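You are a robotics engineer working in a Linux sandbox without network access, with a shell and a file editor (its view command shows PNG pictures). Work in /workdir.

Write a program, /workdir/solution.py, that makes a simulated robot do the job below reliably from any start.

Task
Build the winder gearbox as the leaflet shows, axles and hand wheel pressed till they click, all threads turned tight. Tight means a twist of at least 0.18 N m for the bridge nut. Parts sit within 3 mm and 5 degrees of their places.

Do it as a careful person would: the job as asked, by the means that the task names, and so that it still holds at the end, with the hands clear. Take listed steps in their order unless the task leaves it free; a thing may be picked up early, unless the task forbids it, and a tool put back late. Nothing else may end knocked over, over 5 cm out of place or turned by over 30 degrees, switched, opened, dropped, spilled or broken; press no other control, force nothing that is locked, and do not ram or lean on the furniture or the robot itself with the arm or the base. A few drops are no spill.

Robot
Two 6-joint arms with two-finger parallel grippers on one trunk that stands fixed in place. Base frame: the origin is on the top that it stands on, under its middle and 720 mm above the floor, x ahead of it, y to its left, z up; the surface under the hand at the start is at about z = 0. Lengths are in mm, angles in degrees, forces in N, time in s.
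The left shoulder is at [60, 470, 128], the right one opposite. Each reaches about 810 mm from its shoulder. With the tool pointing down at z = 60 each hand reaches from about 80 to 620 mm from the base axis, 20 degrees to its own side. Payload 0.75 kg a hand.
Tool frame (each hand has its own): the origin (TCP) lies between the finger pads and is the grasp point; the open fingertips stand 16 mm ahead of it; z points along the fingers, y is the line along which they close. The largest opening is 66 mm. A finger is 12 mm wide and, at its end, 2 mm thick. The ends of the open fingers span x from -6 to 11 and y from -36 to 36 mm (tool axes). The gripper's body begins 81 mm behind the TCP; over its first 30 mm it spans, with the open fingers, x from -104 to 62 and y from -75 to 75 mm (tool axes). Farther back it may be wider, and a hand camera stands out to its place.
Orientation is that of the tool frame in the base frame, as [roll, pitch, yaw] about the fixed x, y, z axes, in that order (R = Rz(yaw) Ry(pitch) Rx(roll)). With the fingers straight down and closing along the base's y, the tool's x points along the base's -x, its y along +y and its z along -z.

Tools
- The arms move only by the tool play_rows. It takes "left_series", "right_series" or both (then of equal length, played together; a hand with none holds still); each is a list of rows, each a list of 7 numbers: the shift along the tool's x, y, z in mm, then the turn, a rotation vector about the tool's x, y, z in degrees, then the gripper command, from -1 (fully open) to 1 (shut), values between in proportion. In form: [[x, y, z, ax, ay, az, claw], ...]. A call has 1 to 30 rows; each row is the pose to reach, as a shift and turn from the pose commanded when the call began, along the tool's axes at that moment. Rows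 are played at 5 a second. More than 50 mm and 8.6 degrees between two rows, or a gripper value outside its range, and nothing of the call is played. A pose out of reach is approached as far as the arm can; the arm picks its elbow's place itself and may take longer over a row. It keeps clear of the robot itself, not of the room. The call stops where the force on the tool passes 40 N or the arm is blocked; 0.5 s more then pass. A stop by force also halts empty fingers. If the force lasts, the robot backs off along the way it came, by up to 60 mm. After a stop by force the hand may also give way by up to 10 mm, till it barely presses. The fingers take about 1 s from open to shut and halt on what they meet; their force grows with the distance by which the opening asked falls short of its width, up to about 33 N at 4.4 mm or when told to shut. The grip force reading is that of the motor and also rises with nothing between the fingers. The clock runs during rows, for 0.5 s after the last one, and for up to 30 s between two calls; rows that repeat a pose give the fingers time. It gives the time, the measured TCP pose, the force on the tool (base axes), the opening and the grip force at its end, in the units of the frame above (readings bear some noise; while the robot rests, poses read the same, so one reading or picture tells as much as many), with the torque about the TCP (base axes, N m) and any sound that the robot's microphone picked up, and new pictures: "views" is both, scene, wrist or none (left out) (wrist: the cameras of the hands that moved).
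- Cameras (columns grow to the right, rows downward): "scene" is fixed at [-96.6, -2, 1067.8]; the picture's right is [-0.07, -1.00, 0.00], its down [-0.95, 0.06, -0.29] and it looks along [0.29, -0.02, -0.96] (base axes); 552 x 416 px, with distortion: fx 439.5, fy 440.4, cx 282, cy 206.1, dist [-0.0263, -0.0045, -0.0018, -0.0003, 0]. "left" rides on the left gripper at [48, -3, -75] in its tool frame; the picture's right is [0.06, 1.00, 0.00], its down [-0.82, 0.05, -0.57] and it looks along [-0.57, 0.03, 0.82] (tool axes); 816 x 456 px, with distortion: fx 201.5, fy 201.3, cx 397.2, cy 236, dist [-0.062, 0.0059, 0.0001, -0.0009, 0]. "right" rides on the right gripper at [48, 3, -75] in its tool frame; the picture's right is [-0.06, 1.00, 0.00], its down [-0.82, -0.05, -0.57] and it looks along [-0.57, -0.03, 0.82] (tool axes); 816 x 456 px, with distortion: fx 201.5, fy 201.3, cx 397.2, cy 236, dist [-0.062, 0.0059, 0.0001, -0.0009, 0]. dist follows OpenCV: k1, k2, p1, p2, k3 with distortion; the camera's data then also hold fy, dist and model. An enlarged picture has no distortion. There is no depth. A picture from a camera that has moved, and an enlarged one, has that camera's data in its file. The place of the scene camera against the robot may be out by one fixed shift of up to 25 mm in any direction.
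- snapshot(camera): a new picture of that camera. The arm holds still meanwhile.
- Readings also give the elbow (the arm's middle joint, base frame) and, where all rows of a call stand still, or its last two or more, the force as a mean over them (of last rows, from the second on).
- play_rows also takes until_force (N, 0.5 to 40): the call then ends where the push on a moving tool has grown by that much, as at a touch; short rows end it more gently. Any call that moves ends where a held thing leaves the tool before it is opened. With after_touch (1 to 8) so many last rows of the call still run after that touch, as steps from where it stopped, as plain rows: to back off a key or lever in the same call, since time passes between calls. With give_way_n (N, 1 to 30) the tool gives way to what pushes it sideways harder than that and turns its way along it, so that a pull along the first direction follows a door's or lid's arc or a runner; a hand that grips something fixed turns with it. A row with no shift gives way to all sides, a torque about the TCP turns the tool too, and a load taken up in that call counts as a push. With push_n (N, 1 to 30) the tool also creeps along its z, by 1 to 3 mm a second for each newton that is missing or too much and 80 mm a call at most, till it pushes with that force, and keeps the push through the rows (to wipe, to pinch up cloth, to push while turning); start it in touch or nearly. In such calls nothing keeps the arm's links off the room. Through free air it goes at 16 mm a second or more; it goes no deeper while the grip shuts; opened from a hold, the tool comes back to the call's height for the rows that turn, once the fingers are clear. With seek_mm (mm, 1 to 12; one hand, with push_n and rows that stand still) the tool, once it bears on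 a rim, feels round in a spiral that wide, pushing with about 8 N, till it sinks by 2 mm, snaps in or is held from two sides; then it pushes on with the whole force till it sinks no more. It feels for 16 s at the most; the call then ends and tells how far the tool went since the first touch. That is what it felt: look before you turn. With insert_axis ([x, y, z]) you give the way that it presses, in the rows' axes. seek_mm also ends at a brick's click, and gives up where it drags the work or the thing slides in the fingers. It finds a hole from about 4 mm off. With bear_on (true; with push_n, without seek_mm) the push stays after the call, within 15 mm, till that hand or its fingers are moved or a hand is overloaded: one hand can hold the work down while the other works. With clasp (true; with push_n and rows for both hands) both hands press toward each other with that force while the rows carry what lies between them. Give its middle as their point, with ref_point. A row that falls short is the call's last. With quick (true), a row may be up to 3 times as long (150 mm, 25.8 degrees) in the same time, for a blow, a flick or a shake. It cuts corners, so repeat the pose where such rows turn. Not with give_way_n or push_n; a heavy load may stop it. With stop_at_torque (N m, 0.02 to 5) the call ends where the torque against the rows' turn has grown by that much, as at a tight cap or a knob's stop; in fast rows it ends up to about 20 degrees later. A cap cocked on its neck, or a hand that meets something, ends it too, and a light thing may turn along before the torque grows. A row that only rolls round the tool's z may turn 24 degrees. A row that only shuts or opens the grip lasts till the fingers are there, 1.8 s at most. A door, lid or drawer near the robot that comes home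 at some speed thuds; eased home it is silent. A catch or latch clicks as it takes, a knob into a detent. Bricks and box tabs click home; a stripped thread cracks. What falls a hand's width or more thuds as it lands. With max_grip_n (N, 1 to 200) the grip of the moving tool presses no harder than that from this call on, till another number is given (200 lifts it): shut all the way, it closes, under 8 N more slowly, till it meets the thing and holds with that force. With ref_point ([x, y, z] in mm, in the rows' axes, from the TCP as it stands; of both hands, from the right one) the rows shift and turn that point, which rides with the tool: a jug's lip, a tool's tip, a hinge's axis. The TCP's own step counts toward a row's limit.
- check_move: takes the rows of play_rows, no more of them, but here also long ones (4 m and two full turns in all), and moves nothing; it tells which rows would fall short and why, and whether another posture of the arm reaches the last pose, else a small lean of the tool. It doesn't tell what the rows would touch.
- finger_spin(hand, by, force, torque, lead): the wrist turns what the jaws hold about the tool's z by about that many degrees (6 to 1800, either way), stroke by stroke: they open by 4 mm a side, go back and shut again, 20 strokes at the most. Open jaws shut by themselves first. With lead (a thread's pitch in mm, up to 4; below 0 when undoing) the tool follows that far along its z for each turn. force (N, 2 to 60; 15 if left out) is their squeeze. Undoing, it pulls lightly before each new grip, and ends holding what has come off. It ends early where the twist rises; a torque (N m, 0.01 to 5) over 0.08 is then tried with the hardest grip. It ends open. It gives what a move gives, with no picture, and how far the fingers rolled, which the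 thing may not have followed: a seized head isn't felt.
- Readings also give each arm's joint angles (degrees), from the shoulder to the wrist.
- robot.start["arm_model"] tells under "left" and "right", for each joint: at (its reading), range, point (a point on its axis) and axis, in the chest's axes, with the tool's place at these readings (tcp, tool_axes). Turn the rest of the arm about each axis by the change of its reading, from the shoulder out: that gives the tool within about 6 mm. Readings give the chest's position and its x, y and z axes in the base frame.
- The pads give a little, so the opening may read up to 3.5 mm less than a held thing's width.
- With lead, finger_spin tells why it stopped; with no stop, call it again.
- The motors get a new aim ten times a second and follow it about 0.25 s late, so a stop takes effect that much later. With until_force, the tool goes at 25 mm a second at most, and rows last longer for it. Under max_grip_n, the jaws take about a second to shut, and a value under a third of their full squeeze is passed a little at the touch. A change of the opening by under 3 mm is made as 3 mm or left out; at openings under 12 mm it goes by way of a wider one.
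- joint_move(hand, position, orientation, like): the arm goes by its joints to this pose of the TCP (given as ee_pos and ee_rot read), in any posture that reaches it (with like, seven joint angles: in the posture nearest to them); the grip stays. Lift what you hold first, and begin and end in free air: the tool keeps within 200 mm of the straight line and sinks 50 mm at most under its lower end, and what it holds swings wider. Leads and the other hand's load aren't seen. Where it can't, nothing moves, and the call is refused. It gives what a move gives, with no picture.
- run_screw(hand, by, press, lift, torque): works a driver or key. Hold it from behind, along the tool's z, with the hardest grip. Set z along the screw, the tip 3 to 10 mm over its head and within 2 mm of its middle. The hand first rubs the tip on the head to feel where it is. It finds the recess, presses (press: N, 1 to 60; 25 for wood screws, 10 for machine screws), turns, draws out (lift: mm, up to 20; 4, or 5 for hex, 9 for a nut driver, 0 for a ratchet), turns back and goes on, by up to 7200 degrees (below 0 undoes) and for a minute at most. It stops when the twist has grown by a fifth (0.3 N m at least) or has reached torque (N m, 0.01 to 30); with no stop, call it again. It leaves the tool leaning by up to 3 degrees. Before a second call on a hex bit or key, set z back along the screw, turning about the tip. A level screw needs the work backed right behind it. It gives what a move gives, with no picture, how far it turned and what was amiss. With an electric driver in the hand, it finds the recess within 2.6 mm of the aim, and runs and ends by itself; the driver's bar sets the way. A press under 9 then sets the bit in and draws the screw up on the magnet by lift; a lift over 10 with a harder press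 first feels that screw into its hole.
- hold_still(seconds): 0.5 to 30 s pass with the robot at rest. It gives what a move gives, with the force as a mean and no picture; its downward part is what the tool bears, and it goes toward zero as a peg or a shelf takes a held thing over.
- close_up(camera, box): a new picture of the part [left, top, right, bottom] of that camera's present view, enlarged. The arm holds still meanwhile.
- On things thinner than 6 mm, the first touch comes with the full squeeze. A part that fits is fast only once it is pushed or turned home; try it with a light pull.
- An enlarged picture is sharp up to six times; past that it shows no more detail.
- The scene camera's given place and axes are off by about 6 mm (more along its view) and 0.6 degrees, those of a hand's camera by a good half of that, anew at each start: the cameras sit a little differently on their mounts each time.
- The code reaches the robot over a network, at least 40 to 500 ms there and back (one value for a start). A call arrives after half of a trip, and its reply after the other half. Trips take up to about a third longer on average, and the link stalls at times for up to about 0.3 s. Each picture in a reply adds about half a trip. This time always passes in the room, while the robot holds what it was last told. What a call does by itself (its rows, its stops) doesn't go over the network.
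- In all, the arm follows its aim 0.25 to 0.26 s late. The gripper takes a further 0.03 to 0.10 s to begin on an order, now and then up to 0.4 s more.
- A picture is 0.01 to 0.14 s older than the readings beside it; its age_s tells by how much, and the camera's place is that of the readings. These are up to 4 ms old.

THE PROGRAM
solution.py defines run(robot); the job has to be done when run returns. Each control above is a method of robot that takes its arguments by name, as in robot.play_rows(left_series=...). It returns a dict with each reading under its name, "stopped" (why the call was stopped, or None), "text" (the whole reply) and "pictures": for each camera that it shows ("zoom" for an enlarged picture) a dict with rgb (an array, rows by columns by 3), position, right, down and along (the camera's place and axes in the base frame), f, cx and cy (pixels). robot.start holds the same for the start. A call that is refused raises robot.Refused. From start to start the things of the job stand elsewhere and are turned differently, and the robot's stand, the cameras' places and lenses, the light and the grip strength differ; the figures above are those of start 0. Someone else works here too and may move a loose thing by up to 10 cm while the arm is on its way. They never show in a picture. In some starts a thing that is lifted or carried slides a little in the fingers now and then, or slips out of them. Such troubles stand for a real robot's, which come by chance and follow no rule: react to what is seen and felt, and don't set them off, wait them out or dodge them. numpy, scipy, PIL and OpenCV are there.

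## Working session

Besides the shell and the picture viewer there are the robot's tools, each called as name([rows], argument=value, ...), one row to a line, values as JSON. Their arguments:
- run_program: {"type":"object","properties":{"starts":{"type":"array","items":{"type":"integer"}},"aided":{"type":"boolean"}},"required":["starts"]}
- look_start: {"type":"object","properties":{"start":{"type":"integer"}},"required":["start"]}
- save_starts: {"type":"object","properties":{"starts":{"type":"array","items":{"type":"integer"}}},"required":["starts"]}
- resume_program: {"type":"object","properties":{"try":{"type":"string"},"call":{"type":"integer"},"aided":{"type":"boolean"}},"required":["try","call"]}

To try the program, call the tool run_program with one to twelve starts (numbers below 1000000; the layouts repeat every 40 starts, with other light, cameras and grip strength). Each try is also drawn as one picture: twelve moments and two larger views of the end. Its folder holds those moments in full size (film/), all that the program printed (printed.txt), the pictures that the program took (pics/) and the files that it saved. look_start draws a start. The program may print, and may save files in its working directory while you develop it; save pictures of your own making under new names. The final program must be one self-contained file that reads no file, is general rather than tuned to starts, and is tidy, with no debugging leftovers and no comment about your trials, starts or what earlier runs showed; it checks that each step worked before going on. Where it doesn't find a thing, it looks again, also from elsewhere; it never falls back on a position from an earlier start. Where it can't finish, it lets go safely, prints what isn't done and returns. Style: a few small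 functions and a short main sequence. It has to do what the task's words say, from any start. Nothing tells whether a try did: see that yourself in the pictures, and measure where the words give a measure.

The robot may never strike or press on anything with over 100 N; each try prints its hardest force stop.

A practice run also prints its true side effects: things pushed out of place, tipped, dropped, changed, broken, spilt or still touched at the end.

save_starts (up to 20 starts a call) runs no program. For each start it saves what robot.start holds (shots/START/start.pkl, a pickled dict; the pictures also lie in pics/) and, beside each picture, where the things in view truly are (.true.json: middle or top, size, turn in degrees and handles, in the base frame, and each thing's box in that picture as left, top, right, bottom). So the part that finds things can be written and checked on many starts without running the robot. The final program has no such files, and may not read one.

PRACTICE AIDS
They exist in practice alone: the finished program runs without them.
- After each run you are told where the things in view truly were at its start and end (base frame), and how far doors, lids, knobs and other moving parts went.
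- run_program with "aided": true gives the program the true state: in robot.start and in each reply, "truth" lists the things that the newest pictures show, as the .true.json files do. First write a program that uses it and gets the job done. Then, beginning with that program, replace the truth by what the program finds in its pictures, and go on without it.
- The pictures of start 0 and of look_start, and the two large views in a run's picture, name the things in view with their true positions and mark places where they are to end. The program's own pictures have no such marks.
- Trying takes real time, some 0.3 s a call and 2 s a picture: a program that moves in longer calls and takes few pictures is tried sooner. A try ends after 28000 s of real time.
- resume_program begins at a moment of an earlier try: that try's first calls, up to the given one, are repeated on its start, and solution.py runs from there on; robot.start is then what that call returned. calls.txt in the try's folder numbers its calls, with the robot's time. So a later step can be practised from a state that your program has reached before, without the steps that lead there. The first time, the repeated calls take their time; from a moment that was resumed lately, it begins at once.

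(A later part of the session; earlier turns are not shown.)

```bash
cd /workdir; ls; ls src tmp; wc -l src/*.py; cat src/a_math.py src/b_shapes.py
```

```text
old
pics
runs
shots
solution.py
src
start0
tmp
src:
a_math.py
b_shapes.py
c_vision.py
d_arm.py
dev.py
e_cal.py
f_plan.py
h_job.py
x_exp.py

tmp:
a.png
allt.pkl
b.png
base.py
base2.py
bedfit.py
cal.pkl
cal_006_start0.pkl
cal_006_start2.pkl
cal_006_start26.pkl
cal_009_start21.pkl
cal_010_start0.pkl
cmd.py
last.sh
lib.py
m0.png
m1.png
m2.png
m3.png
mk.sh
mont.py
off.py
p2.py
p3.py
probe.py
stat.py
t1.py
t10.py
t11.py
t12.py
t13.py
t14.py
t15.py
t16.py
t17.py
t2.py
t3.py
t4.py
t5.py
t6.py
t7.py
t8.py
t9.py
tile.py
  116 src/a_math.py
  150 src/b_shapes.py
  121 src/c_vision.py
  136 src/d_arm.py
   69 src/dev.py
   63 src/e_cal.py
   73 src/f_plan.py
  145 src/h_job.py
   27 src/x_exp.py
  900 total
from collections import namedtuple

import cv2
import numpy as np
from numpy.linalg import inv, norm
from scipy.ndimage import gaussian_filter1d
from scipy.optimize import least_squares
from scipy.spatial.transform import Rotation

UP = np.array([0.0, 0.0, 1.0])

# ---------------------------------------------------------------- poses (mm, degrees)


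def pose(place=(0, 0, 0), turn=(0, 0, 0)):
    """A 4 x 4 pose from a place and a rotation vector."""
    T = np.eye(4)
    T[:3, :3] = cv2.Rodrigues(np.radians(np.array(turn, float)))[0]
    T[:3, 3] = place
    return T


def shift(x, y, z):
    return pose((x, y, z))


def spin(axis, angle):
    return pose(turn=np.eye(3)[axis] * angle)


def twist(x):
    return pose(x[:3], x[3:6])


def untwist(T):
    return np.r_[T[:3, 3], Rotation.from_matrix(T[:3, :3]).as_rotvec(degrees=True)]


def carry(T, points):
    return np.asarray(points, float) @ T[:3, :3].T + T[:3, 3]


def unit(v):
    return v / (norm(v, axis=-1, keepdims=True) + 1e-12)


def heading(v):
    return np.degrees(np.arctan2(v[1], v[0]))


def wrap(angle):
    return (angle + 180) % 360 - 180


def downward(place, yaw, lean=0):
    """Fingers down, the camera on the side `yaw`; `lean` tips the fingers away from it."""
    return pose(place, (0, 0, yaw)) @ spin(0, 180) @ spin(1, -lean)


# ---------------------------------------------------------------- arm geometry

SHOULDER = np.array([60.0, 470.0, 128.0])
UPPER_ARM, FOREARM, HAND = np.hypot(300, 60), 300.0, 199.7
CRANK = np.degrees(np.arctan2(60, 300))
STIFFNESS = np.array([0.75, 4.4, 4.0, 0.18, 0.65, 0.18])  # N m per degree
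FRICTION = np.array([0.35, 0.65, 0.6, 0.2, 0.2, 0.35])  # degrees that a joint trails its aim
MOUNT = {1: twist([47.6, -2.9, -74.1, -28.07, -26.45, 83.63]),
         -1: twist([48.0, 3.05, -74.7, -26.86, -28.53, 90.21])}


def links(q, side):
    """The frames after each joint: waist, shoulder, elbow, forearm roll, wrist pitch, tool roll."""
    frames = [pose(SHOULDER * [1, side, 1], (0, 0, q[0]))]
    for step in (spin(1, q[1]), pose((60, 0, 300), (0, q[2] - 90, 0)),
                 pose((FOREARM, 0, 0), (q[3], 0, 0)), spin(1, q[4]),
                 spin(1, 90) @ pose((0, 0, HAND), (0, 0, q[5]))):
        frames.append(frames[-1] @ step)
    return frames


def tool_at(q, side):
    return links(q, side)[-1]


def wrist_of(T, side):
    return T[:3, 3] - HAND * T[:3, 2] - SHOULDER * [1, side, 1]


def joints_for(T, side):
    wrist = wrist_of(T, side)
    span = norm(wrist)

    def corner(a, b, c):
        return np.degrees(np.arccos(np.clip((a * a + b * b - c * c) / (2 * a * b), -1, 1)))

    waist = heading(wrist)
    shoulder = heading((wrist[2], norm(wrist[:2]))) - corner(UPPER_ARM, span, FOREARM) - CRANK
    elbow = 180 - corner(UPPER_ARM, FOREARM, span) + CRANK
    rest = inv(spin(2, waist) @ spin(1, shoulder + elbow - 90)) @ T @ spin(1, -90)
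    return np.r_[waist, shoulder, elbow, Rotation.from_matrix(rest[:3, :3]).as_euler("XYX", degrees=True)]


def sag(q):
    """How far each motor's aim must lead its joint to bear the arm's weight."""
    waist, *_, tool = links(q, 1)
    out, across = tool[:3, 2] @ waist[:3, :2]
    upper, fore = np.sin(np.radians(q[1] + CRANK)), np.sin(np.radians(q[1] + q[2]))
    return np.array([0, -0.45 * upper - 0.9 * fore - 0.3 * out, -0.63 * fore - 0.2 * out,
                     0.6 * across, -0.25 * out, 0])


def yielding(q, side, force, point):
    """How far the aims must lead the joints to push with this force at this point."""
    torques = [np.cross(point - frame[:3, 3], force) @ frame[:3, axis] / 1000
               for frame, axis in zip(links(q, side), (2, 1, 1, 0, 1, 2))]
    return np.array(torques) / STIFFNESS


# ---------------------------------------------------------------- shapes

Tier = namedtuple("Tier", "foot top radius bevel teeth", defaults=(0, None))


def strokes(corners, spacing=1.0):
    """Points along a chain of corners, each with its direction, as rows of six."""
    corners = np.asarray(corners, float)
    rows = []
    for a, b in zip(corners, corners[1:]):
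        count = max(1, round(norm(b - a) / spacing))
        rows += [np.r_[a + (b - a) * (i + 0.5) / count, unit(b - a)] for i in range(count)]
    return np.array(rows)


def circle(radius, z, x=0.0):
    a = np.linspace(0, 2 * np.pi, int(20 + 3 * radius), endpoint=False)
    return np.c_[x + radius * np.cos(a), radius * np.sin(a), z + 0 * a, -np.sin(a), np.cos(a), 0 * a]


def toothed(count, flank, z):
    """The rim of a toothed face; `flank` runs from a tooth's middle to the gap, as (pitches, radius)."""
    tooth = [(-s, r) for s, r in flank[:0:-1]] + list(flank)
    rims = [[(r * np.cos(2 * np.pi * (i + s) / count), r * np.sin(2 * np.pi * (i + s) / count), z)
             for s, r in tooth] for i in range(count)]
    return np.vstack([strokes(rim, 2) for rim in rims])


class Turned:
    """A round part standing on its foot: tiers about a bore with a bevelled mouth."""

    def __init__(self, *tiers, bore=0.0, mouth=0.0):
        self.tiers, self.bore = tiers, bore + mouth
        self.height, self.radius = tiers[-1].top, max(tier.radius for tier in tiers)
        self.half = np.array([self.radius, self.radius, self.height / 2])
        self.teeth = [tier.teeth[0] for tier in tiers if tier.teeth]
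        rims = [circle(self.bore, self.height)] if bore else []
        rims += [circle(bore, self.height - mouth)] if mouth else []
        for foot, top, radius, bevel, teeth in tiers:
            if teeth:
                rims.append(toothed(*teeth, top))
            else:
                rims += [circle(radius, foot), circle(radius - bevel, top)]
                rims += [circle(radius, top - bevel)] if bevel else []
        self.rims = np.vstack(rims)

    def edges(self, eye):
        found = [self.rims]
        for tier in self.tiers:
            for side in (1, -1) if not tier.teeth else ():
                a = np.arctan2(eye[1], eye[0]) + side * np.arccos(min(1, tier.radius / norm(eye[:2])))
                x, y = tier.radius * np.cos(a), tier.radius * np.sin(a)
                found.append(strokes([(x, y, tier.foot), (x, y, tier.top - tier.bevel)], 1.5))
        return np.vstack(found)

    def gap(self, p):
        r, z = np.hypot(p[..., 0], p[..., 1]), p[..., 2]
        outside = [np.maximum(r - tier.radius, np.maximum(tier.foot - z, z - tier.top)) for tier in self.tiers]
        return np.maximum(np.min(outside, axis=0), self.bore - r if self.bore else -r - 9)


class Plate:
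    """A slab with rounded corners and circles, as (x, radius), on its top."""

    def __init__(self, length, width, height, corner, circles=()):
        self.half = np.array([length, width, height]) / 2
        self.height, self.teeth = height, []
        x, y = self.half[:2]
        sides = [strokes(ends, 3) for z in (0.6, height) for s in (1, -1)
                 for ends in ([(corner - x, s * y, z), (x - corner, s * y, z)],
                              [(s * x, corner - y, z), (s * x, y - corner, z)])]
        self.rims = np.vstack(sides + [circle(radius, height, at) for at, radius in circles])

    def edges(self, eye):
        return self.rims

    def gap(self, p):
        return (abs(p - UP * self.half) - self.half).max(-1)


class Fingers:
    """Both fingers in the tool frame, at some opening."""

    def __init__(self, width):
        self.width = width

    def edges(self, eye):
        return np.vstack([strokes((chain + [0, self.width / 2, 0]) * [1, s, 1])
                          for s in (1, -1) for chain in FINGER_EDGES])

    def gap(self, p):
        x, y, back = p[..., 0], abs(p[..., 1]) - self.width / 2, TIP[2] - p[..., 2]
        return np.max([-back, back - 100, 0.105 * back - y, y - np.interp(back, (0, 56, 96), (2, 26, 30)),
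                       np.interp(back, (0, 70), (TIP[0] - 5, -29)) - x,
                       x - np.interp(back, (0, 54, 70), (TIP[0] + 5, 20, 30))], axis=0)


TIP = np.array([3.1, 0.0, 16.7])
FINGER_EDGES = TIP + [[(5, 2, 0), (10.5, 14.3, -28)], [(5, 0, 0), (-5, 0, 0)], [(-5, 0, 0), (-11.7, 1.85, -20)]]

PITCH, STUD_X, BED_TOP = 36.35, 115.0, 14.0
WHEEL_TEETH = 24, [(0, 25.7), (0.075, 25.7), (0.225, 24), (0.3, 21.5), (0.5, 21.5)]
PINION_TEETH = 12, [(0, 13.7), (0.06, 13.7), (0.225, 12), (0.26, 9.5), (0.5, 9.5)]
LOBES = 12, [(0, 13), (0.3, 11.9), (0.5, 11.7)]


def tube(height):
    return Turned(Tier(0, height, 6.5, 0.4), bore=3.15, mouth=0.6)


SHAPES = {
    "bed": Plate(260, 76.1, BED_TOP, 8, [(i * PITCH, 3) for i in range(-2, 3)]
                 + [(i * PITCH, radius) for i in (-2, 2) for radius in (14.15, 16.95)]),
    "bridge": Plate(256, 30, 6, 6, [(x, 3.3) for x in (-STUD_X, -PITCH, 0, PITCH, 2 * PITCH, STUD_X)] + [(-2 * PITCH, 7.3)]),
    "stud": Turned(Tier(0, 64, 3, 1.2)),
    "axle": Turned(Tier(0, 64, 3, 1.2)),
    "short spacer": tube(9), "medium spacer": tube(18), "long spacer": tube(27), "pillar": tube(48),
    "input gear": Turned(Tier(0, 8, 13.7, 0, PINION_TEETH), Tier(8, 59, 7, 0.4), Tier(59, 67, 5, 0.4),
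                         bore=3.15, mouth=0.5),
    "double gear": Turned(Tier(0, 8, 25.7, 0, WHEEL_TEETH), Tier(8, 17, 13.7, 0, PINION_TEETH), bore=3.15),
    "output gear": Turned(Tier(0, 8, 25.7, 0, WHEEL_TEETH), Tier(8, 20, 15.3), bore=3.15),
    "nut": Turned(Tier(0, 14, 13, 0, LOBES), bore=3.25),
    "hand wheel": Turned(Tier(4, 14, 22, 1.5)),
}


class Thing:
    """A shape at a pose; with a `base`, the pose is reckoned from that thing and rides with it."""

    def __init__(self, name, at, base=None, shape=None):
        self.name, self.at, self.base, self.shape = name, at, base, shape or SHAPES[name]

    @property
    def T(self):
        return self.at if self.base is None else self.base.T @ self.at

    def gap(self, points):
        """Roughly how far these points lie outside of it."""
        return self.shape.gap(carry(inv(self.T), points))

    @property
    def place(self):
        return self.T[:3, 3]

    def cage(self, margin):
        """The corners of a box round it."""
        x, y = self.shape.half[:2] + margin
        return carry(self.T, [(i * x, j * y, z) for i in (1, -1) for j in (1, -1) for z in (0, self.shape.height)])
```

```bash
cd /workdir; cat src/c_vision.py src/d_arm.py
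```

```text
# ---------------------------------------------------------------- pictures


class View:
    """A picture taken from the pose T, with the fingers that stand in it."""

    def __init__(self, picture, T, fingers):
        self.rgb = picture["rgb"].astype(np.float32) + 8
        self.f = np.array([picture["f"], picture.get("fy", picture["f"])])
        self.centre = np.array([picture["cx"], picture["cy"]])
        self.T, self.fingers = T, fingers

    def pixels(self, points, camera=None):
        p = carry(inv(self.T if camera is None else camera), points)
        return np.clip(p[..., :2] / np.maximum(p[..., 2:], 1e-3), -9, 9) * self.f + self.centre

    def ground(self, uv, z):
        """Where the rays of these pixels are at the height z."""
        xy = (np.asarray(uv, float) - self.centre) / self.f
        ray = np.concatenate([xy, np.ones_like(xy[..., :1])], -1) @ self.T[:3, :3].T
        return self.T[:3, 3] + ray * (z - self.T[2, 3]) / np.minimum(ray[..., 2:], -1e-3)

    def sample(self, uv, image=None):
        """Colours at an array of pixels, NaN outside the picture."""
        uv = uv.astype(np.float32)
        return cv2.remap(self.rgb if image is None else image, uv[..., 0], uv[..., 1], cv2.INTER_LINEAR,
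                         borderMode=cv2.BORDER_CONSTANT, borderValue=(np.nan,) * 4)

    def hides(self, points, screens):
        """Which points lie outside the picture, or behind the fingers or one of `screens`."""
        rays = points[:, None] + unit(self.T[:3, 3] - points)[:, None] * SIGHT_STEPS[:, None]
        hidden = (abs(self.pixels(points) / self.rgb.shape[1::-1] - 0.5) > 0.495).any(1)
        for thing in screens:
            hidden |= (thing.gap(rays) < -0.05).any(1)
        return hidden | (self.fingers.gap(rays) < 0.3).any(1)

    def outline(self, things, screens=()):
        """The edges of these things that should show."""
        found = [moved(thing.T, thing.shape.edges(carry(inv(thing.T), self.T[:3, 3]))) for thing in things]
        edges = np.vstack(found)
        return edges[~self.hides(edges[:, :3], {*things, *screens})]

    def across(self, edges):
        """Each edge point's pixel, the way across the edge there, and the pixels per mm."""
        uv = self.pixels(edges[:, :3])
        along = self.pixels(edges[:, :3] + 0.1 * edges[:, 3:]) - uv
        depth = carry(inv(self.T), edges[:, :3])[:, 2:]
        return uv, unit(along[:, ::-1] * [1, -1]), self.f[0] / np.maximum(depth, 10)


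SIGHT_STEPS = np.r_[0.5, 1, 2, 3, np.arange(4, 60, 2), np.arange(60, 260, 5)]


def moved(T, edges):
    return np.c_[carry(T, edges[:, :3]), edges[:, 3:] @ T[:3, :3].T]


def trace(view, edges, reach):
    """Finds each edge within `reach` mm: its pixel, and the way across it, scaled to mm and by trust."""
    uv, normal, scale = view.across(edges)
    offsets = np.arange(-reach - 1, reach + 1, 0.1)
    line = uv[:, None] + (normal * scale)[:, None] * offsets[:, None]
    aside = (normal[:, ::-1] * [1, -1] * scale)[:, None]
    colours = np.mean([view.sample(line + aside * s) for s in (-0.25, 0, 0.25)], axis=0)
    sigma = max(1.2, 10 / np.median(scale))
    slope = np.nan_to_num(norm(gaussian_filter1d(colours, sigma, axis=1, order=1), axis=2))
    contrast = np.nan_to_num(2.5 * sigma * slope / gaussian_filter1d(colours.mean(2), sigma, axis=1))
    peak = (slope >= np.roll(slope, 1, 1)) & (slope > np.roll(slope, -1, 1)) & (abs(offsets) < reach)
    merit = peak * np.minimum(contrast, 0.3) * np.exp(-(offsets / reach) ** 2)
    rows, best = np.arange(len(uv)), np.clip(merit.argmax(1), 1, len(offsets) - 2)
    a, b, c = (slope[rows, best + i] for i in (-1, 0, 1))
    offset = offsets[best] + 0.1 * np.clip((a - c) / (2 * (a - 2 * b + c) - 1e-9), -1, 1)
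    trust = (merit[rows, best] > 0) * np.clip(contrast[rows, best] / 0.15 - 0.3, 0, 1)
    return uv + normal * scale * offset[:, None], normal / scale * trust[:, None]


def fit(view, T, edges, doubt, reaches=(1.5, 1.0, 0.6, 0.4)):
    """Refines the pose T of what has these edges; `doubt` is how far each freedom may be off.

    Returns the pose and the share of the edges that were met."""
    if len(edges) < 12:
        return T, 0.0
    edges, x = moved(inv(T), edges), np.zeros(6)
    for reach in reaches:
        uv, normal = trace(view, moved(T @ twist(x), edges), reach)

        def misfit(x):
            off = view.pixels(carry(T @ twist(x), edges[:, :3])) - uv
            return np.r_[(off * normal).sum(1), 0.05 * len(edges) ** 0.5 * x / doubt]

        x = least_squares(misfit, x, loss=lambda z: lenient(z, len(edges)), f_scale=reach / 3, max_nfev=20).x
    trust = norm(normal * view.across(moved(T @ twist(x), edges))[2], axis=1)
    return T @ twist(x), np.mean(trust * (abs(misfit(x)[:-6]) < 0.25 * trust))


def lenient(z, count):
    """A loss that forgives outliers among the first `count` residuals only."""
    loss = np.array([z, np.ones_like(z), np.zeros_like(z)])
    t = 1 + z[:count]
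    loss[:, :count] = np.log(t), 1 / t, -1 / t ** 2
    return loss


def match(view, edges, moves, blur):
    """How well the picture bears out these edges, shifted by each of `moves`: up to 1."""
    if len(edges) < 12:
        return np.zeros(len(moves))
    _, normal, scale = view.across(edges)
    sigma = max(0.8, blur * np.median(scale))
    smooth = cv2.GaussianBlur(np.log(view.rgb), (0, 0), sigma)
    uv = view.pixels(edges[:, :3] + moves[:, None])
    gx, gy = (np.nan_to_num(view.sample(uv, cv2.Sobel(smooth, -1, i, 1 - i) * sigma * 0.3)) for i in (1, 0))
    across, whole = ((gx * normal[:, :1] + gy * normal[:, 1:]) ** 2).sum(2), (gx ** 2 + gy ** 2).sum(2)
    return ((2 * across - whole) / (whole + 0.08 ** 2)).mean(1)


def grid(reach, step):
    x, y = np.meshgrid(*[np.arange(-reach, reach + step / 2, step)] * 2)
    return np.c_[x.ravel(), y.ravel(), 0 * x.ravel()]


# ---------------------------------------------------------------- one arm


class Trouble(Exception):
    """A step went wrong."""


class Arm:
    """Moves in true poses: `fault` holds the offsets of its joints and of its hand."""

    def __init__(self, robot, side, readings):
        self.robot, self.side, self.readings = robot, side, readings
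        self.name = "left" if side > 0 else "right"
        self.fault, self.mount = np.zeros(12), MOUNT[side]
        self.astray = True
        self.opening, self.command, self.lag, self.heard = 66.0, None, np.zeros(3), ""

    def call(self, control, **arguments):
        reply = getattr(self.robot, control)(**arguments)
        self.readings.update(reply)
        self.heard += " ".join(line for line in reply["text"].split("\n") if line.startswith("heard"))
        return reply

    def reading(self, key):
        return self.readings[f"{self.name}_{key}"]

    @property
    def q(self):
        turn = Rotation.from_euler("xyz", self.reading("ee_rot"), degrees=True).as_rotvec(degrees=True)
        return joints_for(pose(self.reading("ee_pos"), turn), self.side)

    @property
    def T(self):
        return self.tool(self.q, self.fault)

    @property
    def width(self):
        return self.reading("gripper_width")

    def tool(self, q, fault):
        return tool_at(q + fault[:6], self.side) @ twist(fault[6:])

    def aim(self, T):
        q = joints_for(T @ inv(twist(self.fault[6:])), self.side) - self.fault[:6]
        return q + sag(q)

    def jump(self, q):
        """Goes to these joint aims by the robot's own planner, which also makes the command known."""
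        T = tool_at(q, self.side)
        self.call("joint_move", hand=self.name, position=T[:3, 3].tolist(),
                  orientation=Rotation.from_matrix(T[:3, :3]).as_euler("xyz", degrees=True).tolist())
        self.command, self.astray = q, False

    def play(self, aims, **options):
        """Plays joint aims, one a row."""
        for first in range(0, len(aims), 30):
            origin, batch = inv(tool_at(self.command, self.side)), aims[first:first + 30]
            rows = [[*untwist(origin @ tool_at(q, self.side)).tolist(), 1 - self.opening / 33] for q in batch]
            reply = self.call("play_rows", **{self.name + "_series": rows}, views="none", **options)
            self.command = batch[-1]
            if reply["stopped"] or "out of reach" in reply["text"]:
                self.command, self.astray = self.q + (0 if reply["stopped"] else sag(self.q)), True
                raise Trouble(f"the {self.name} arm was held up")

    def travel(self, T, rest=2):
        """Goes through free air, swinging round the shoulder, the wrist the way its joints allow."""
        start, end, axis = self.command, self.aim(T), SHOULDER * [1, self.side, 0]
        a, b = (tool_at(q, self.side)[:3, 3] - axis for q in (start, end))
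        ends = np.array([(np.radians(heading(p)), norm(p[:2]), p[2]) for p in (a, b)])
        turn = abs(end - start)
        count = int(max(norm(np.diff(ends, axis=0) * (ends[:, 1].max(), 1, 1)) / 35, turn.max() / 5,
                        turn[[0, 3, 5]].sum() / 7)) + 1
        aims = []
        for share in np.arange(1, count + 1) / count:
            angle, radius, z = ends[0] + (ends[1] - ends[0]) * share
            step = tool_at(start + (end - start) * share, self.side)
            step[:3, 3] = axis + (min(radius * np.cos(angle), max(a[0], b[0], 220)), radius * np.sin(angle), z)
            aims.append(joints_for(step, self.side))
        self.play(aims + [end] * rest)

    def glide(self, T, step=10, rest=2, **options):
        """Goes in a straight line from where the tool is, leading each joint by its friction."""
        origin = self.T
        way = untwist(inv(origin) @ T)
        count = int(max(norm(way[:3]) / step, norm(way[3:]) / 5)) + 1
        aims = np.array([self.aim(origin @ twist(way * i / count)) for i in range(count + 1)])
        aims = list(aims[1:] + FRICTION * np.clip((aims[1:] - aims[0]) / 0.15, -1, 1))
        self.play(aims + aims[-1:] * rest, **options)

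    def lower(self, T, step=5, rest=1):
        """Glides down through free air and learns how far the fingertips trail; returns how far off they are."""
        self.glide(pose(-self.lag) @ T, step, rest)
        off = carry(self.T, TIP) - carry(T, TIP)
        self.lag = np.clip(self.lag + off / 2, -2, 2)
        return off

    def push(self, force, point):
        """Bears down on a point with about this force, each joint led by just what it yields."""
        lead = yielding(self.q + self.fault[:6], self.side, -UP * force, point)
        self.play([self.q + sag(self.q) + lead + FRICTION * np.clip(lead / 0.3, -1, 1)] * 4)

    def grip(self, opening, **options):
        rows = 2 + int(abs(self.width - opening) / 12)
        self.opening = opening
        self.play([self.command] * rows, **options)

    def look(self, points):
        """An enlarged picture that takes in these points."""
        T = self.T @ self.mount
        p = carry(inv(T), points)
        xy = np.clip(p[:, :2] / np.maximum(p[:, 2:], 1), -2, 2)
        lens = self.robot.start["pictures"][self.name] if self.name in self.robot.start["pictures"] else LENS
        uv = xy * (1 + lens["dist"][0] * np.minimum((xy ** 2).sum(1, keepdims=True), 3)) * lens["f"]
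        uv += (lens["cx"], lens["cy"])
        size = np.array([816, 456])
        half = size / 2 * np.clip(((np.ptp(uv, axis=0) + 10) / size).max(), 1 / 6, 0.8)
        middle = np.clip((uv.min(0) + uv.max(0)) / 2, half, size - half)
        box = [int(round(edge)) for edge in (*(middle - half), *(middle + half))]
        picture = self.robot.close_up(camera=self.name, box=box)["pictures"]["zoom"]
        return View(picture, T, Thing("fingers", self.T, shape=Fingers(self.width)))

    def find_fingers(self):
        """Learns how the camera sits on its mount from where it sees the fingers."""
        edges = moved(self.T, Fingers(self.width).edges(None))
        view = self.look(carry(self.T, TIP + [(x, y, 0) for x in (-25, 25) for y in (-60, 60)]))
        moves = np.array([move + UP * z for move in grid(9, 1) for z in np.arange(-15, 16, 1.5)]) @ self.T[:3, :3].T
        best = pose(moves[match(view, edges, moves, 0.7).argmax()])
        found, share = fit(view, best @ self.T @ pose(TIP), moved(best, edges), np.repeat([5, 0.2], 3), (1.5, 1, 0.7))
        if share > 0.6:
            self.mount = pose(TIP) @ inv(found) @ self.T @ self.mount
        return share > 0.6


LENS = dict(f=201.5, cx=397.2, cy=236, dist=[-0.062])
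```

```bash
cd /workdir; cat src/e_cal.py src/f_plan.py src/h_job.py
```

```text
# ---------------------------------------------------------------- calibration

Sight = namedtuple("Sight", "arm q view points uv normal")


def adjust(arms, bed, sights):
    """Fits both arms' faults and the bed's place to what was seen of the bed."""
    doubt = np.tile([1.8] * 6 + [0.4] * 3 + [0.25] * 3, 2)

    def misfit(x):
        B, off = pose((*x[24:26], 0), (0, 0, x[26])), []
        for s in sights:
            camera = s.arm.tool(s.q, x[:12] if s.arm is arms[0] else x[12:24]) @ s.arm.mount
            off.append(((s.view.pixels(carry(B, s.points), camera) - s.uv) * s.normal).sum(1))
        return np.r_[np.concatenate(off), 0.6 * x[:24] / doubt]

    count = sum(len(s.uv) for s in sights)
    x = np.r_[arms[0].fault, arms[1].fault, bed.T[:2, 3], heading(bed.T[:3, 0])]
    x = least_squares(misfit, x, loss=lambda z: lenient(z, count), f_scale=max(0.3, 40 / count), max_nfev=25).x
    arms[0].fault, arms[1].fault, bed.at = x[:12], x[12:24], pose((*x[24:26], 0), (0, 0, x[26]))
    for s in sights:
        s.view.fingers.at = s.arm.tool(s.q, s.arm.fault)
        s.view.T = s.view.fingers.at @ s.arm.mount


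def find_ring(view, near, channel, reach):
    """The middle of the bed's teal (channel 1) or blue (channel 2) ring, and how sure that is."""
    cells = near + grid(reach + 24, 1).reshape(2 * reach + 49, -1, 3)
    colours = np.log(view.sample(view.pixels(cells)))
    tint = np.nan_to_num(colours[..., channel] - colours[..., 0])
    r = norm(grid(24, 1), axis=1).reshape(49, 49)
    band, rest = np.exp(-(r - 15.5) ** 2 / 4), np.exp(-(r - 11) ** 2 / 4) + np.exp(-(r - 20) ** 2 / 4)
    score = cv2.matchTemplate(tint, (band / band.sum() - rest / rest.sum()).astype(np.float32), cv2.TM_CCOEFF_NORMED)
    return cells[24:-24, 24:-24].reshape(-1, 3)[score.argmax()], score.max()


def calibrate(arms, bed, studs):
    rings = np.array([(-2 * PITCH, 0, BED_TOP), (2 * PITCH, 0, BED_TOP)])
    corners = [(x, y, BED_TOP) for x in (-160, 160) for y in (-55, 55)]
    sights = []
    for arm in arms:
        for back, height, roll, lean in ((70, 200, 0, 0), (40, 150, 70, 0), (40, 150, -70, 0), (160, 130, 0, 25),
                                         (0, 210, 140 * arm.side, 0)):
            away = (bed.T[:3, 3] - SHOULDER * [1, arm.side, 0]) * [1, 1, 0]
            place = bed.T[:3, 3] - unit(away) * max(back, norm(away) - 500) + UP * height
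            place[0] = min(place[0], 330)
            arm.travel(downward(place, heading(away) + 180 + roll, lean), rest=4)
            view = arm.look(carry(bed.T, corners))
            found = [find_ring(view, carry(bed.T, rings[i]), 1 + i, 55) for i in (0, 1)]
            if min(score for _, score in found) > 0.45:
                uv = view.pixels([place for place, _ in found])
                scale = norm(found[0][0] - view.T[:3, 3]) / view.f[0]
                sights.append(Sight(arm, arm.q, view, rings.repeat(2, 0), uv.repeat(2, 0), np.tile(np.eye(2), (2, 1)) * scale))
                adjust(arms, bed, sights)
        arm.travel(downward((280, 400 * arm.side, 220), 180), rest=0)
    for reach in (2.5, 1.5, 1.0, 0.7):
        for i, s in enumerate(sights):
            edges = s.view.outline([bed], studs)
            sights[i] = Sight(*s[:3], carry(inv(bed.T), edges[:, :3]), *trace(s.view, edges, reach))
        adjust(arms, bed, sights)
    return sights


# ---------------------------------------------------------------- room for the hand

Grip = namedtuple("Grip", "height width")
GRIPS = {"axle": Grip(27, 6), "short spacer": Grip(4, 13), "medium spacer": Grip(10, 13),
         "long spacer": Grip(18, 13), "pillar": Grip(36, 13), "input gear": Grip(62, 10),
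         "double gear": Grip(11.5, 27), "output gear": Grip(13, 30.6), "bridge": Grip(0, 30),
         "nut": Grip(8, 26), "hand wheel": Grip(7, 44)}
CLEAR = 95.0  # whatever is carried this high passes over everything
HAND_BOXES = np.array([[(-35, -75, -111), (30, 75, -81)], [(-120, -25, -140), (-60, 25, -88)],
                       [(30, -25, -110), (62, 25, -68)], [(-45, -40, -240), (45, 40, -111)]], float)
HAND_CORNERS = np.array([np.where((i & 1, i & 2, i & 4), *box) for box in HAND_BOXES for i in range(8)])
TRUNK = np.vstack([circle(45, z) for z in (20, 60)] + [circle(22, z, -z / 4) for z in range(80, 400, 20)]
                  + [circle(radius, z) + np.r_[SHOULDER * [1, side, 0], 0, 0, 0] for side in (1, -1)
                     for radius, z in ((110, 10), (110, 50), (110, 88), (85, 88), (55, 130), (55, 180))])[:, :3]


def hand_at(point, yaw, lean=0):
    """The tool's pose with the fingertips at this point."""
    return downward(point, yaw, lean) @ pose(-TIP)


def strain(T, side):
    """How awkward this pose is for an arm; infinite out of reach."""
    span = norm(wrist_of(T, side))
    if span > 592:
        return np.inf
    q = joints_for(T, side)
    if abs(q[5]) > 160 or abs(q[0]) > 150 or not 15 < q[4] < 122:
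        return np.inf
    return (q[5] / 110) ** 2 + (max(0, span - 555) / 25) ** 2


def clearance(T, opening, points, backdrop):
    """How near the hand comes to these points and to the leaning backdrop on its way down to T."""
    p = carry(inv(T), points - UP * np.arange(0, 60, 12)[:, None, None])
    boxes = [np.maximum(low - p, p - high).max(-1).min() for low, high in HAND_BOXES]
    corners = carry(T, HAND_CORNERS)
    return min(Fingers(opening).gap(p).min(), *boxes, (backdrop + 0.7 * corners[:, 2] - corners[:, 0]).min())


def stance(bench, arm, foot, grip, lean, yaws):
    """The cost and yaw of the best way for this arm to take this grip on what stands at `foot`."""
    points = np.vstack([TRUNK] + [carry(thing.T, thing.shape.rims[::3, :3]) for thing in bench.things
                                  if norm((thing.place - foot)[:2]) > 5 and not isinstance(thing.shape, Plate)])
    points = np.vstack([points[norm((points - foot)[:, :2], axis=1) < 260], -999 * UP])
    options = [(np.inf, 0)]
    for yaw in yaws:
        low, high = (hand_at((*foot[:2], z + grip.height), yaw, lean) for z in (foot[2], CLEAR))
        cost = max(strain(low, arm.side), strain(high, arm.side))
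        if cost < min(options)[0]:
            room = clearance(low, grip.width + 12, points, bench.backdrop)
            options.append((cost + max(0, 14 - room) ** 2 / 20 + 30 * (room < 0), yaw))
    return min(options)


ALL_ROUND = range(0, 360, 15)
Move = namedtuple("Move", "cost arm lean pick_yaw place_yaw")


def direct_move(bench, arm, part, start, goal):
    """The best way for one arm to bring a part from one pose to another."""
    moves = []
    ways = [(ALL_ROUND, ALL_ROUND)]
    if part.name == "bridge":
        ways = [[[heading(T[:3, 0]) + flip] for T in (start, goal)] for flip in (0, 180)]
    for lean in (0, 8, -8, 16, -16, -24):
        for yaws in ways:
            (a, pick_yaw), (b, place_yaw) = (stance(bench, arm, T[:3, 3], GRIPS[part.name], lean, choice)
                                             for T, choice in zip((start, goal), yaws))
            moves.append(Move(a + b + abs(lean) / 6, arm, lean, pick_yaw, place_yaw))
    return min(moves, key=lambda move: move.cost)


# ---------------------------------------------------------------- handling


def locate(bench, arm, part, reach):
    """Looks for a part within `reach` of where it should stand; returns whether it is there."""
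    view, screens, moves = arm.look(part.cage(reach + 3)), bench.others(part), grid(reach, 0.8)
    teeth, options = part.shape.teeth, []
    for phase in np.arange(0, 360 / min(teeth), 90 / max(teeth)) if teeth else [0]:
        guess = Thing(part.name, part.T @ spin(2, phase))
        scores = match(view, view.outline([guess], screens), moves, 0.5)
        options.append((scores.max(), pose(moves[scores.argmax()]) @ guess.T))
    guess = Thing(part.name, max(options, key=lambda option: option[0])[1])
    T, share = fit(view, guess.T, view.outline([guess], screens), np.array([3, 3, 1, 0.3, 0.3, 3]), (1, 0.6, 0.4))
    if share > 0.3:
        part.base, part.at = None, pose(T[:3, 3], (0, 0, heading(T[:3, 0])))
    return share > 0.3


def see_bed(bench, view):
    """Finds the bed afresh in this picture."""
    bed = bench.bed
    edges = view.outline([t for t in bench.things if t is bed or t.base is bed and t.name in ("stud", "axle")], bench.things)
    T, share = fit(view, bed.T, edges, np.array([2, 2, 0.5, 0.1, 0.1, 0.5]), (2.5, 1.5, 1, 0.6, 0.4))
    if share < 0.3:
        raise Trouble("the bed is not where it was")
    bed.at = T


def see_held(view, arm, part):
    """Checks how the part sits in the fingers."""
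    edges, options = view.outline([part]), []
    moves = np.array([(x, 0, z) for x in np.arange(-4, 4.1, 0.5) for z in np.arange(-6, 6.1, 1)]) @ arm.T[:3, :3].T
    slid = pose(moves[match(view, edges, moves, 0.4).argmax()])
    for start, doubt, favour in ((np.eye(4), (0.5, 0.5, 0.3, 0.3, 0.3, 3), 0.15), (slid, (1.5,) * 5 + (3,), 0)):
        T, share = fit(view, start @ part.T, moved(start, edges), np.array(doubt), (1, 0.6, 0.4))
        options.append((match(view, view.outline([Thing(part.name, T)]), np.zeros((1, 3)), 0.3)[0] + favour, T))
    P('held', [o[0] for o in options], [carry(inv(part.at) @ inv(arm.T) @ o[1], (0,0,0)) @ part.at[:3,:3].T for o in options])
    part.at = inv(arm.T) @ max(options, key=lambda option: option[0])[1]


def pick(bench, move, part):
    arm, grip = move.arm, GRIPS[part.name]

    def hand(height):
        yaw = move.pick_yaw
        if part.name == "bridge":
            yaw += wrap(2 * (heading(part.T[:3, 0]) - yaw)) / 2
        return hand_at(part.place + UP * height, yaw, move.lean)

    bench.make_way(arm)
    arm.opening = grip.width + 12
    arm.travel(hand(CLEAR + 5 - part.place[2]), rest=4)
    if not locate(bench, arm, part, 12):
        raise Trouble(f"the {part.name} is not where it was")
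    arm.lower(hand(part.shape.height + 8), step=20, rest=4)
    if not locate(bench, arm, part, 3):
        raise Trouble(f"the {part.name} is not where it was")
    arm.lower(hand(grip.height), step=8, rest=2)
    held = inv(arm.T) @ part.T
    arm.grip(0)
    held[1, 3] -= carry(held, UP * grip.height)[1]
    part.base, part.at = arm, held
    P('gripped', arm.width, carry(inv(held), TIP))
    if abs(arm.width - grip.width + 1.7) > 2.5:
        raise Trouble(f"the fingers missed the {part.name}")
    arm.glide(pose(UP * 20) @ arm.T, rest=0)
    arm.glide(pose(UP * (CLEAR - part.place[2])) @ arm.T, step=30, rest=0)


def thread(bench, arm, part, seat, entry):
    """Starts the held part on its way to its seat on the bed; at the height `entry` it meets its pin or hole."""
    def hand(z, aside=(0, 0)):
        return bench.bed.T @ shift(*aside, z - seat[2, 3]) @ seat @ inv(part.at)

    def height():
        return carry(inv(bench.bed.T), part.place)[2]

    arm.travel(hand(CLEAR), rest=0)
    arm.glide(hand(entry + 14), step=25, rest=4)
    view = arm.look(np.vstack([part.cage(6), carry(bench.bed.T, grid(42, 84) + (seat[0, 3], 0, BED_TOP))]))
    see_held(view, arm, part)
    see_bed(bench, view)
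    if part.name == "input gear":
        arm.grip(0, max_grip_n=2.5)
    for aside in FEELERS:
        for _ in range(3):
            arm.lower(hand(entry + 9, aside))
            if norm(arm.lower(hand(entry + 4.5, aside))[:2]) < 0.7:
                break
            arm.glide(hand(entry + 14, aside), rest=1)
        tip('hover', bench, arm, part, seat)
        arm.glide(pose(-arm.lag) @ hand(entry - 7, aside), step=4); tip('enter', bench, arm, part, seat)
        if height() < entry - 3.5:
            break
        arm.glide(hand(entry + 14, aside), rest=1)
    else:
        raise Trouble(f"the {part.name} does not go on")
    return hand, height


FEELERS = [(0, 0)] + [(1.7 * np.cos(a), 1.7 * np.sin(a)) for a in np.radians([0, 180, 60, 240, 120, 300])]


def press(bench, part, forces):
    """Presses on a part's top with the shut fingertips till it clicks."""
    top = carry(part.T, UP * part.shape.height)
    _, yaw, arm = min(((*stance(bench, arm, top, Grip(0, 0), 0, ALL_ROUND), arm) for arm in bench.arms), key=lambda o: o[0])
    bench.make_way(arm)
    arm.opening = 0
    arm.travel(hand_at((*top[:2], CLEAR + 10), yaw), rest=4)
    see_bed(bench, arm.look(carry(bench.bed.T, grid(42, 84) + (part.at[0, 3], 0, 40))))
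    top, arm.heard = carry(part.T, UP * part.shape.height), ""
    arm.lower(hand_at(top + UP * 10, yaw), step=10)
    arm.lower(hand_at(top + UP * 5, yaw))
    arm.glide(pose(-arm.lag) @ hand_at(top - UP * 2, yaw), step=3)
    for force in forces:
        if "snap" not in arm.heard:
            arm.push(force, carry(arm.T, TIP)); P('press', force, carry(arm.T, TIP) - top, arm.reading('ft_force'))
    arm.glide(pose(UP * (CLEAR + 10 - top[2])) @ arm.T, rest=0)
    return "snap" in arm.heard


def let_go(arm, part, base, at):
    arm.glide(arm.T, rest=0)
    arm.grip(arm.width + 12, max_grip_n=200)
    part.base, part.at = base, at
    arm.glide(pose(UP * (CLEAR + 5 - carry(arm.T, TIP)[2])) @ arm.T, step=15, rest=3)


class Bench:
    def __init__(self, arms, bed):
        self.arms, self.bed, self.backdrop = arms, bed, 395
        self.things = [bed] + [Thing("stud", shift(side * STUD_X, 0, BED_TOP), bed) for side in (-1, 1)]

    def others(self, part):
        return [thing for thing in self.things if thing is not part]

    def make_way(self, arm):
        """Parks the other arm."""
        for other in self.arms:
            parking = downward((250, 470 * other.side, 230), 180)
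            if other is not arm and norm((other.T - parking)[:3, 3]) > 40:
                other.travel(parking, rest=0)
```

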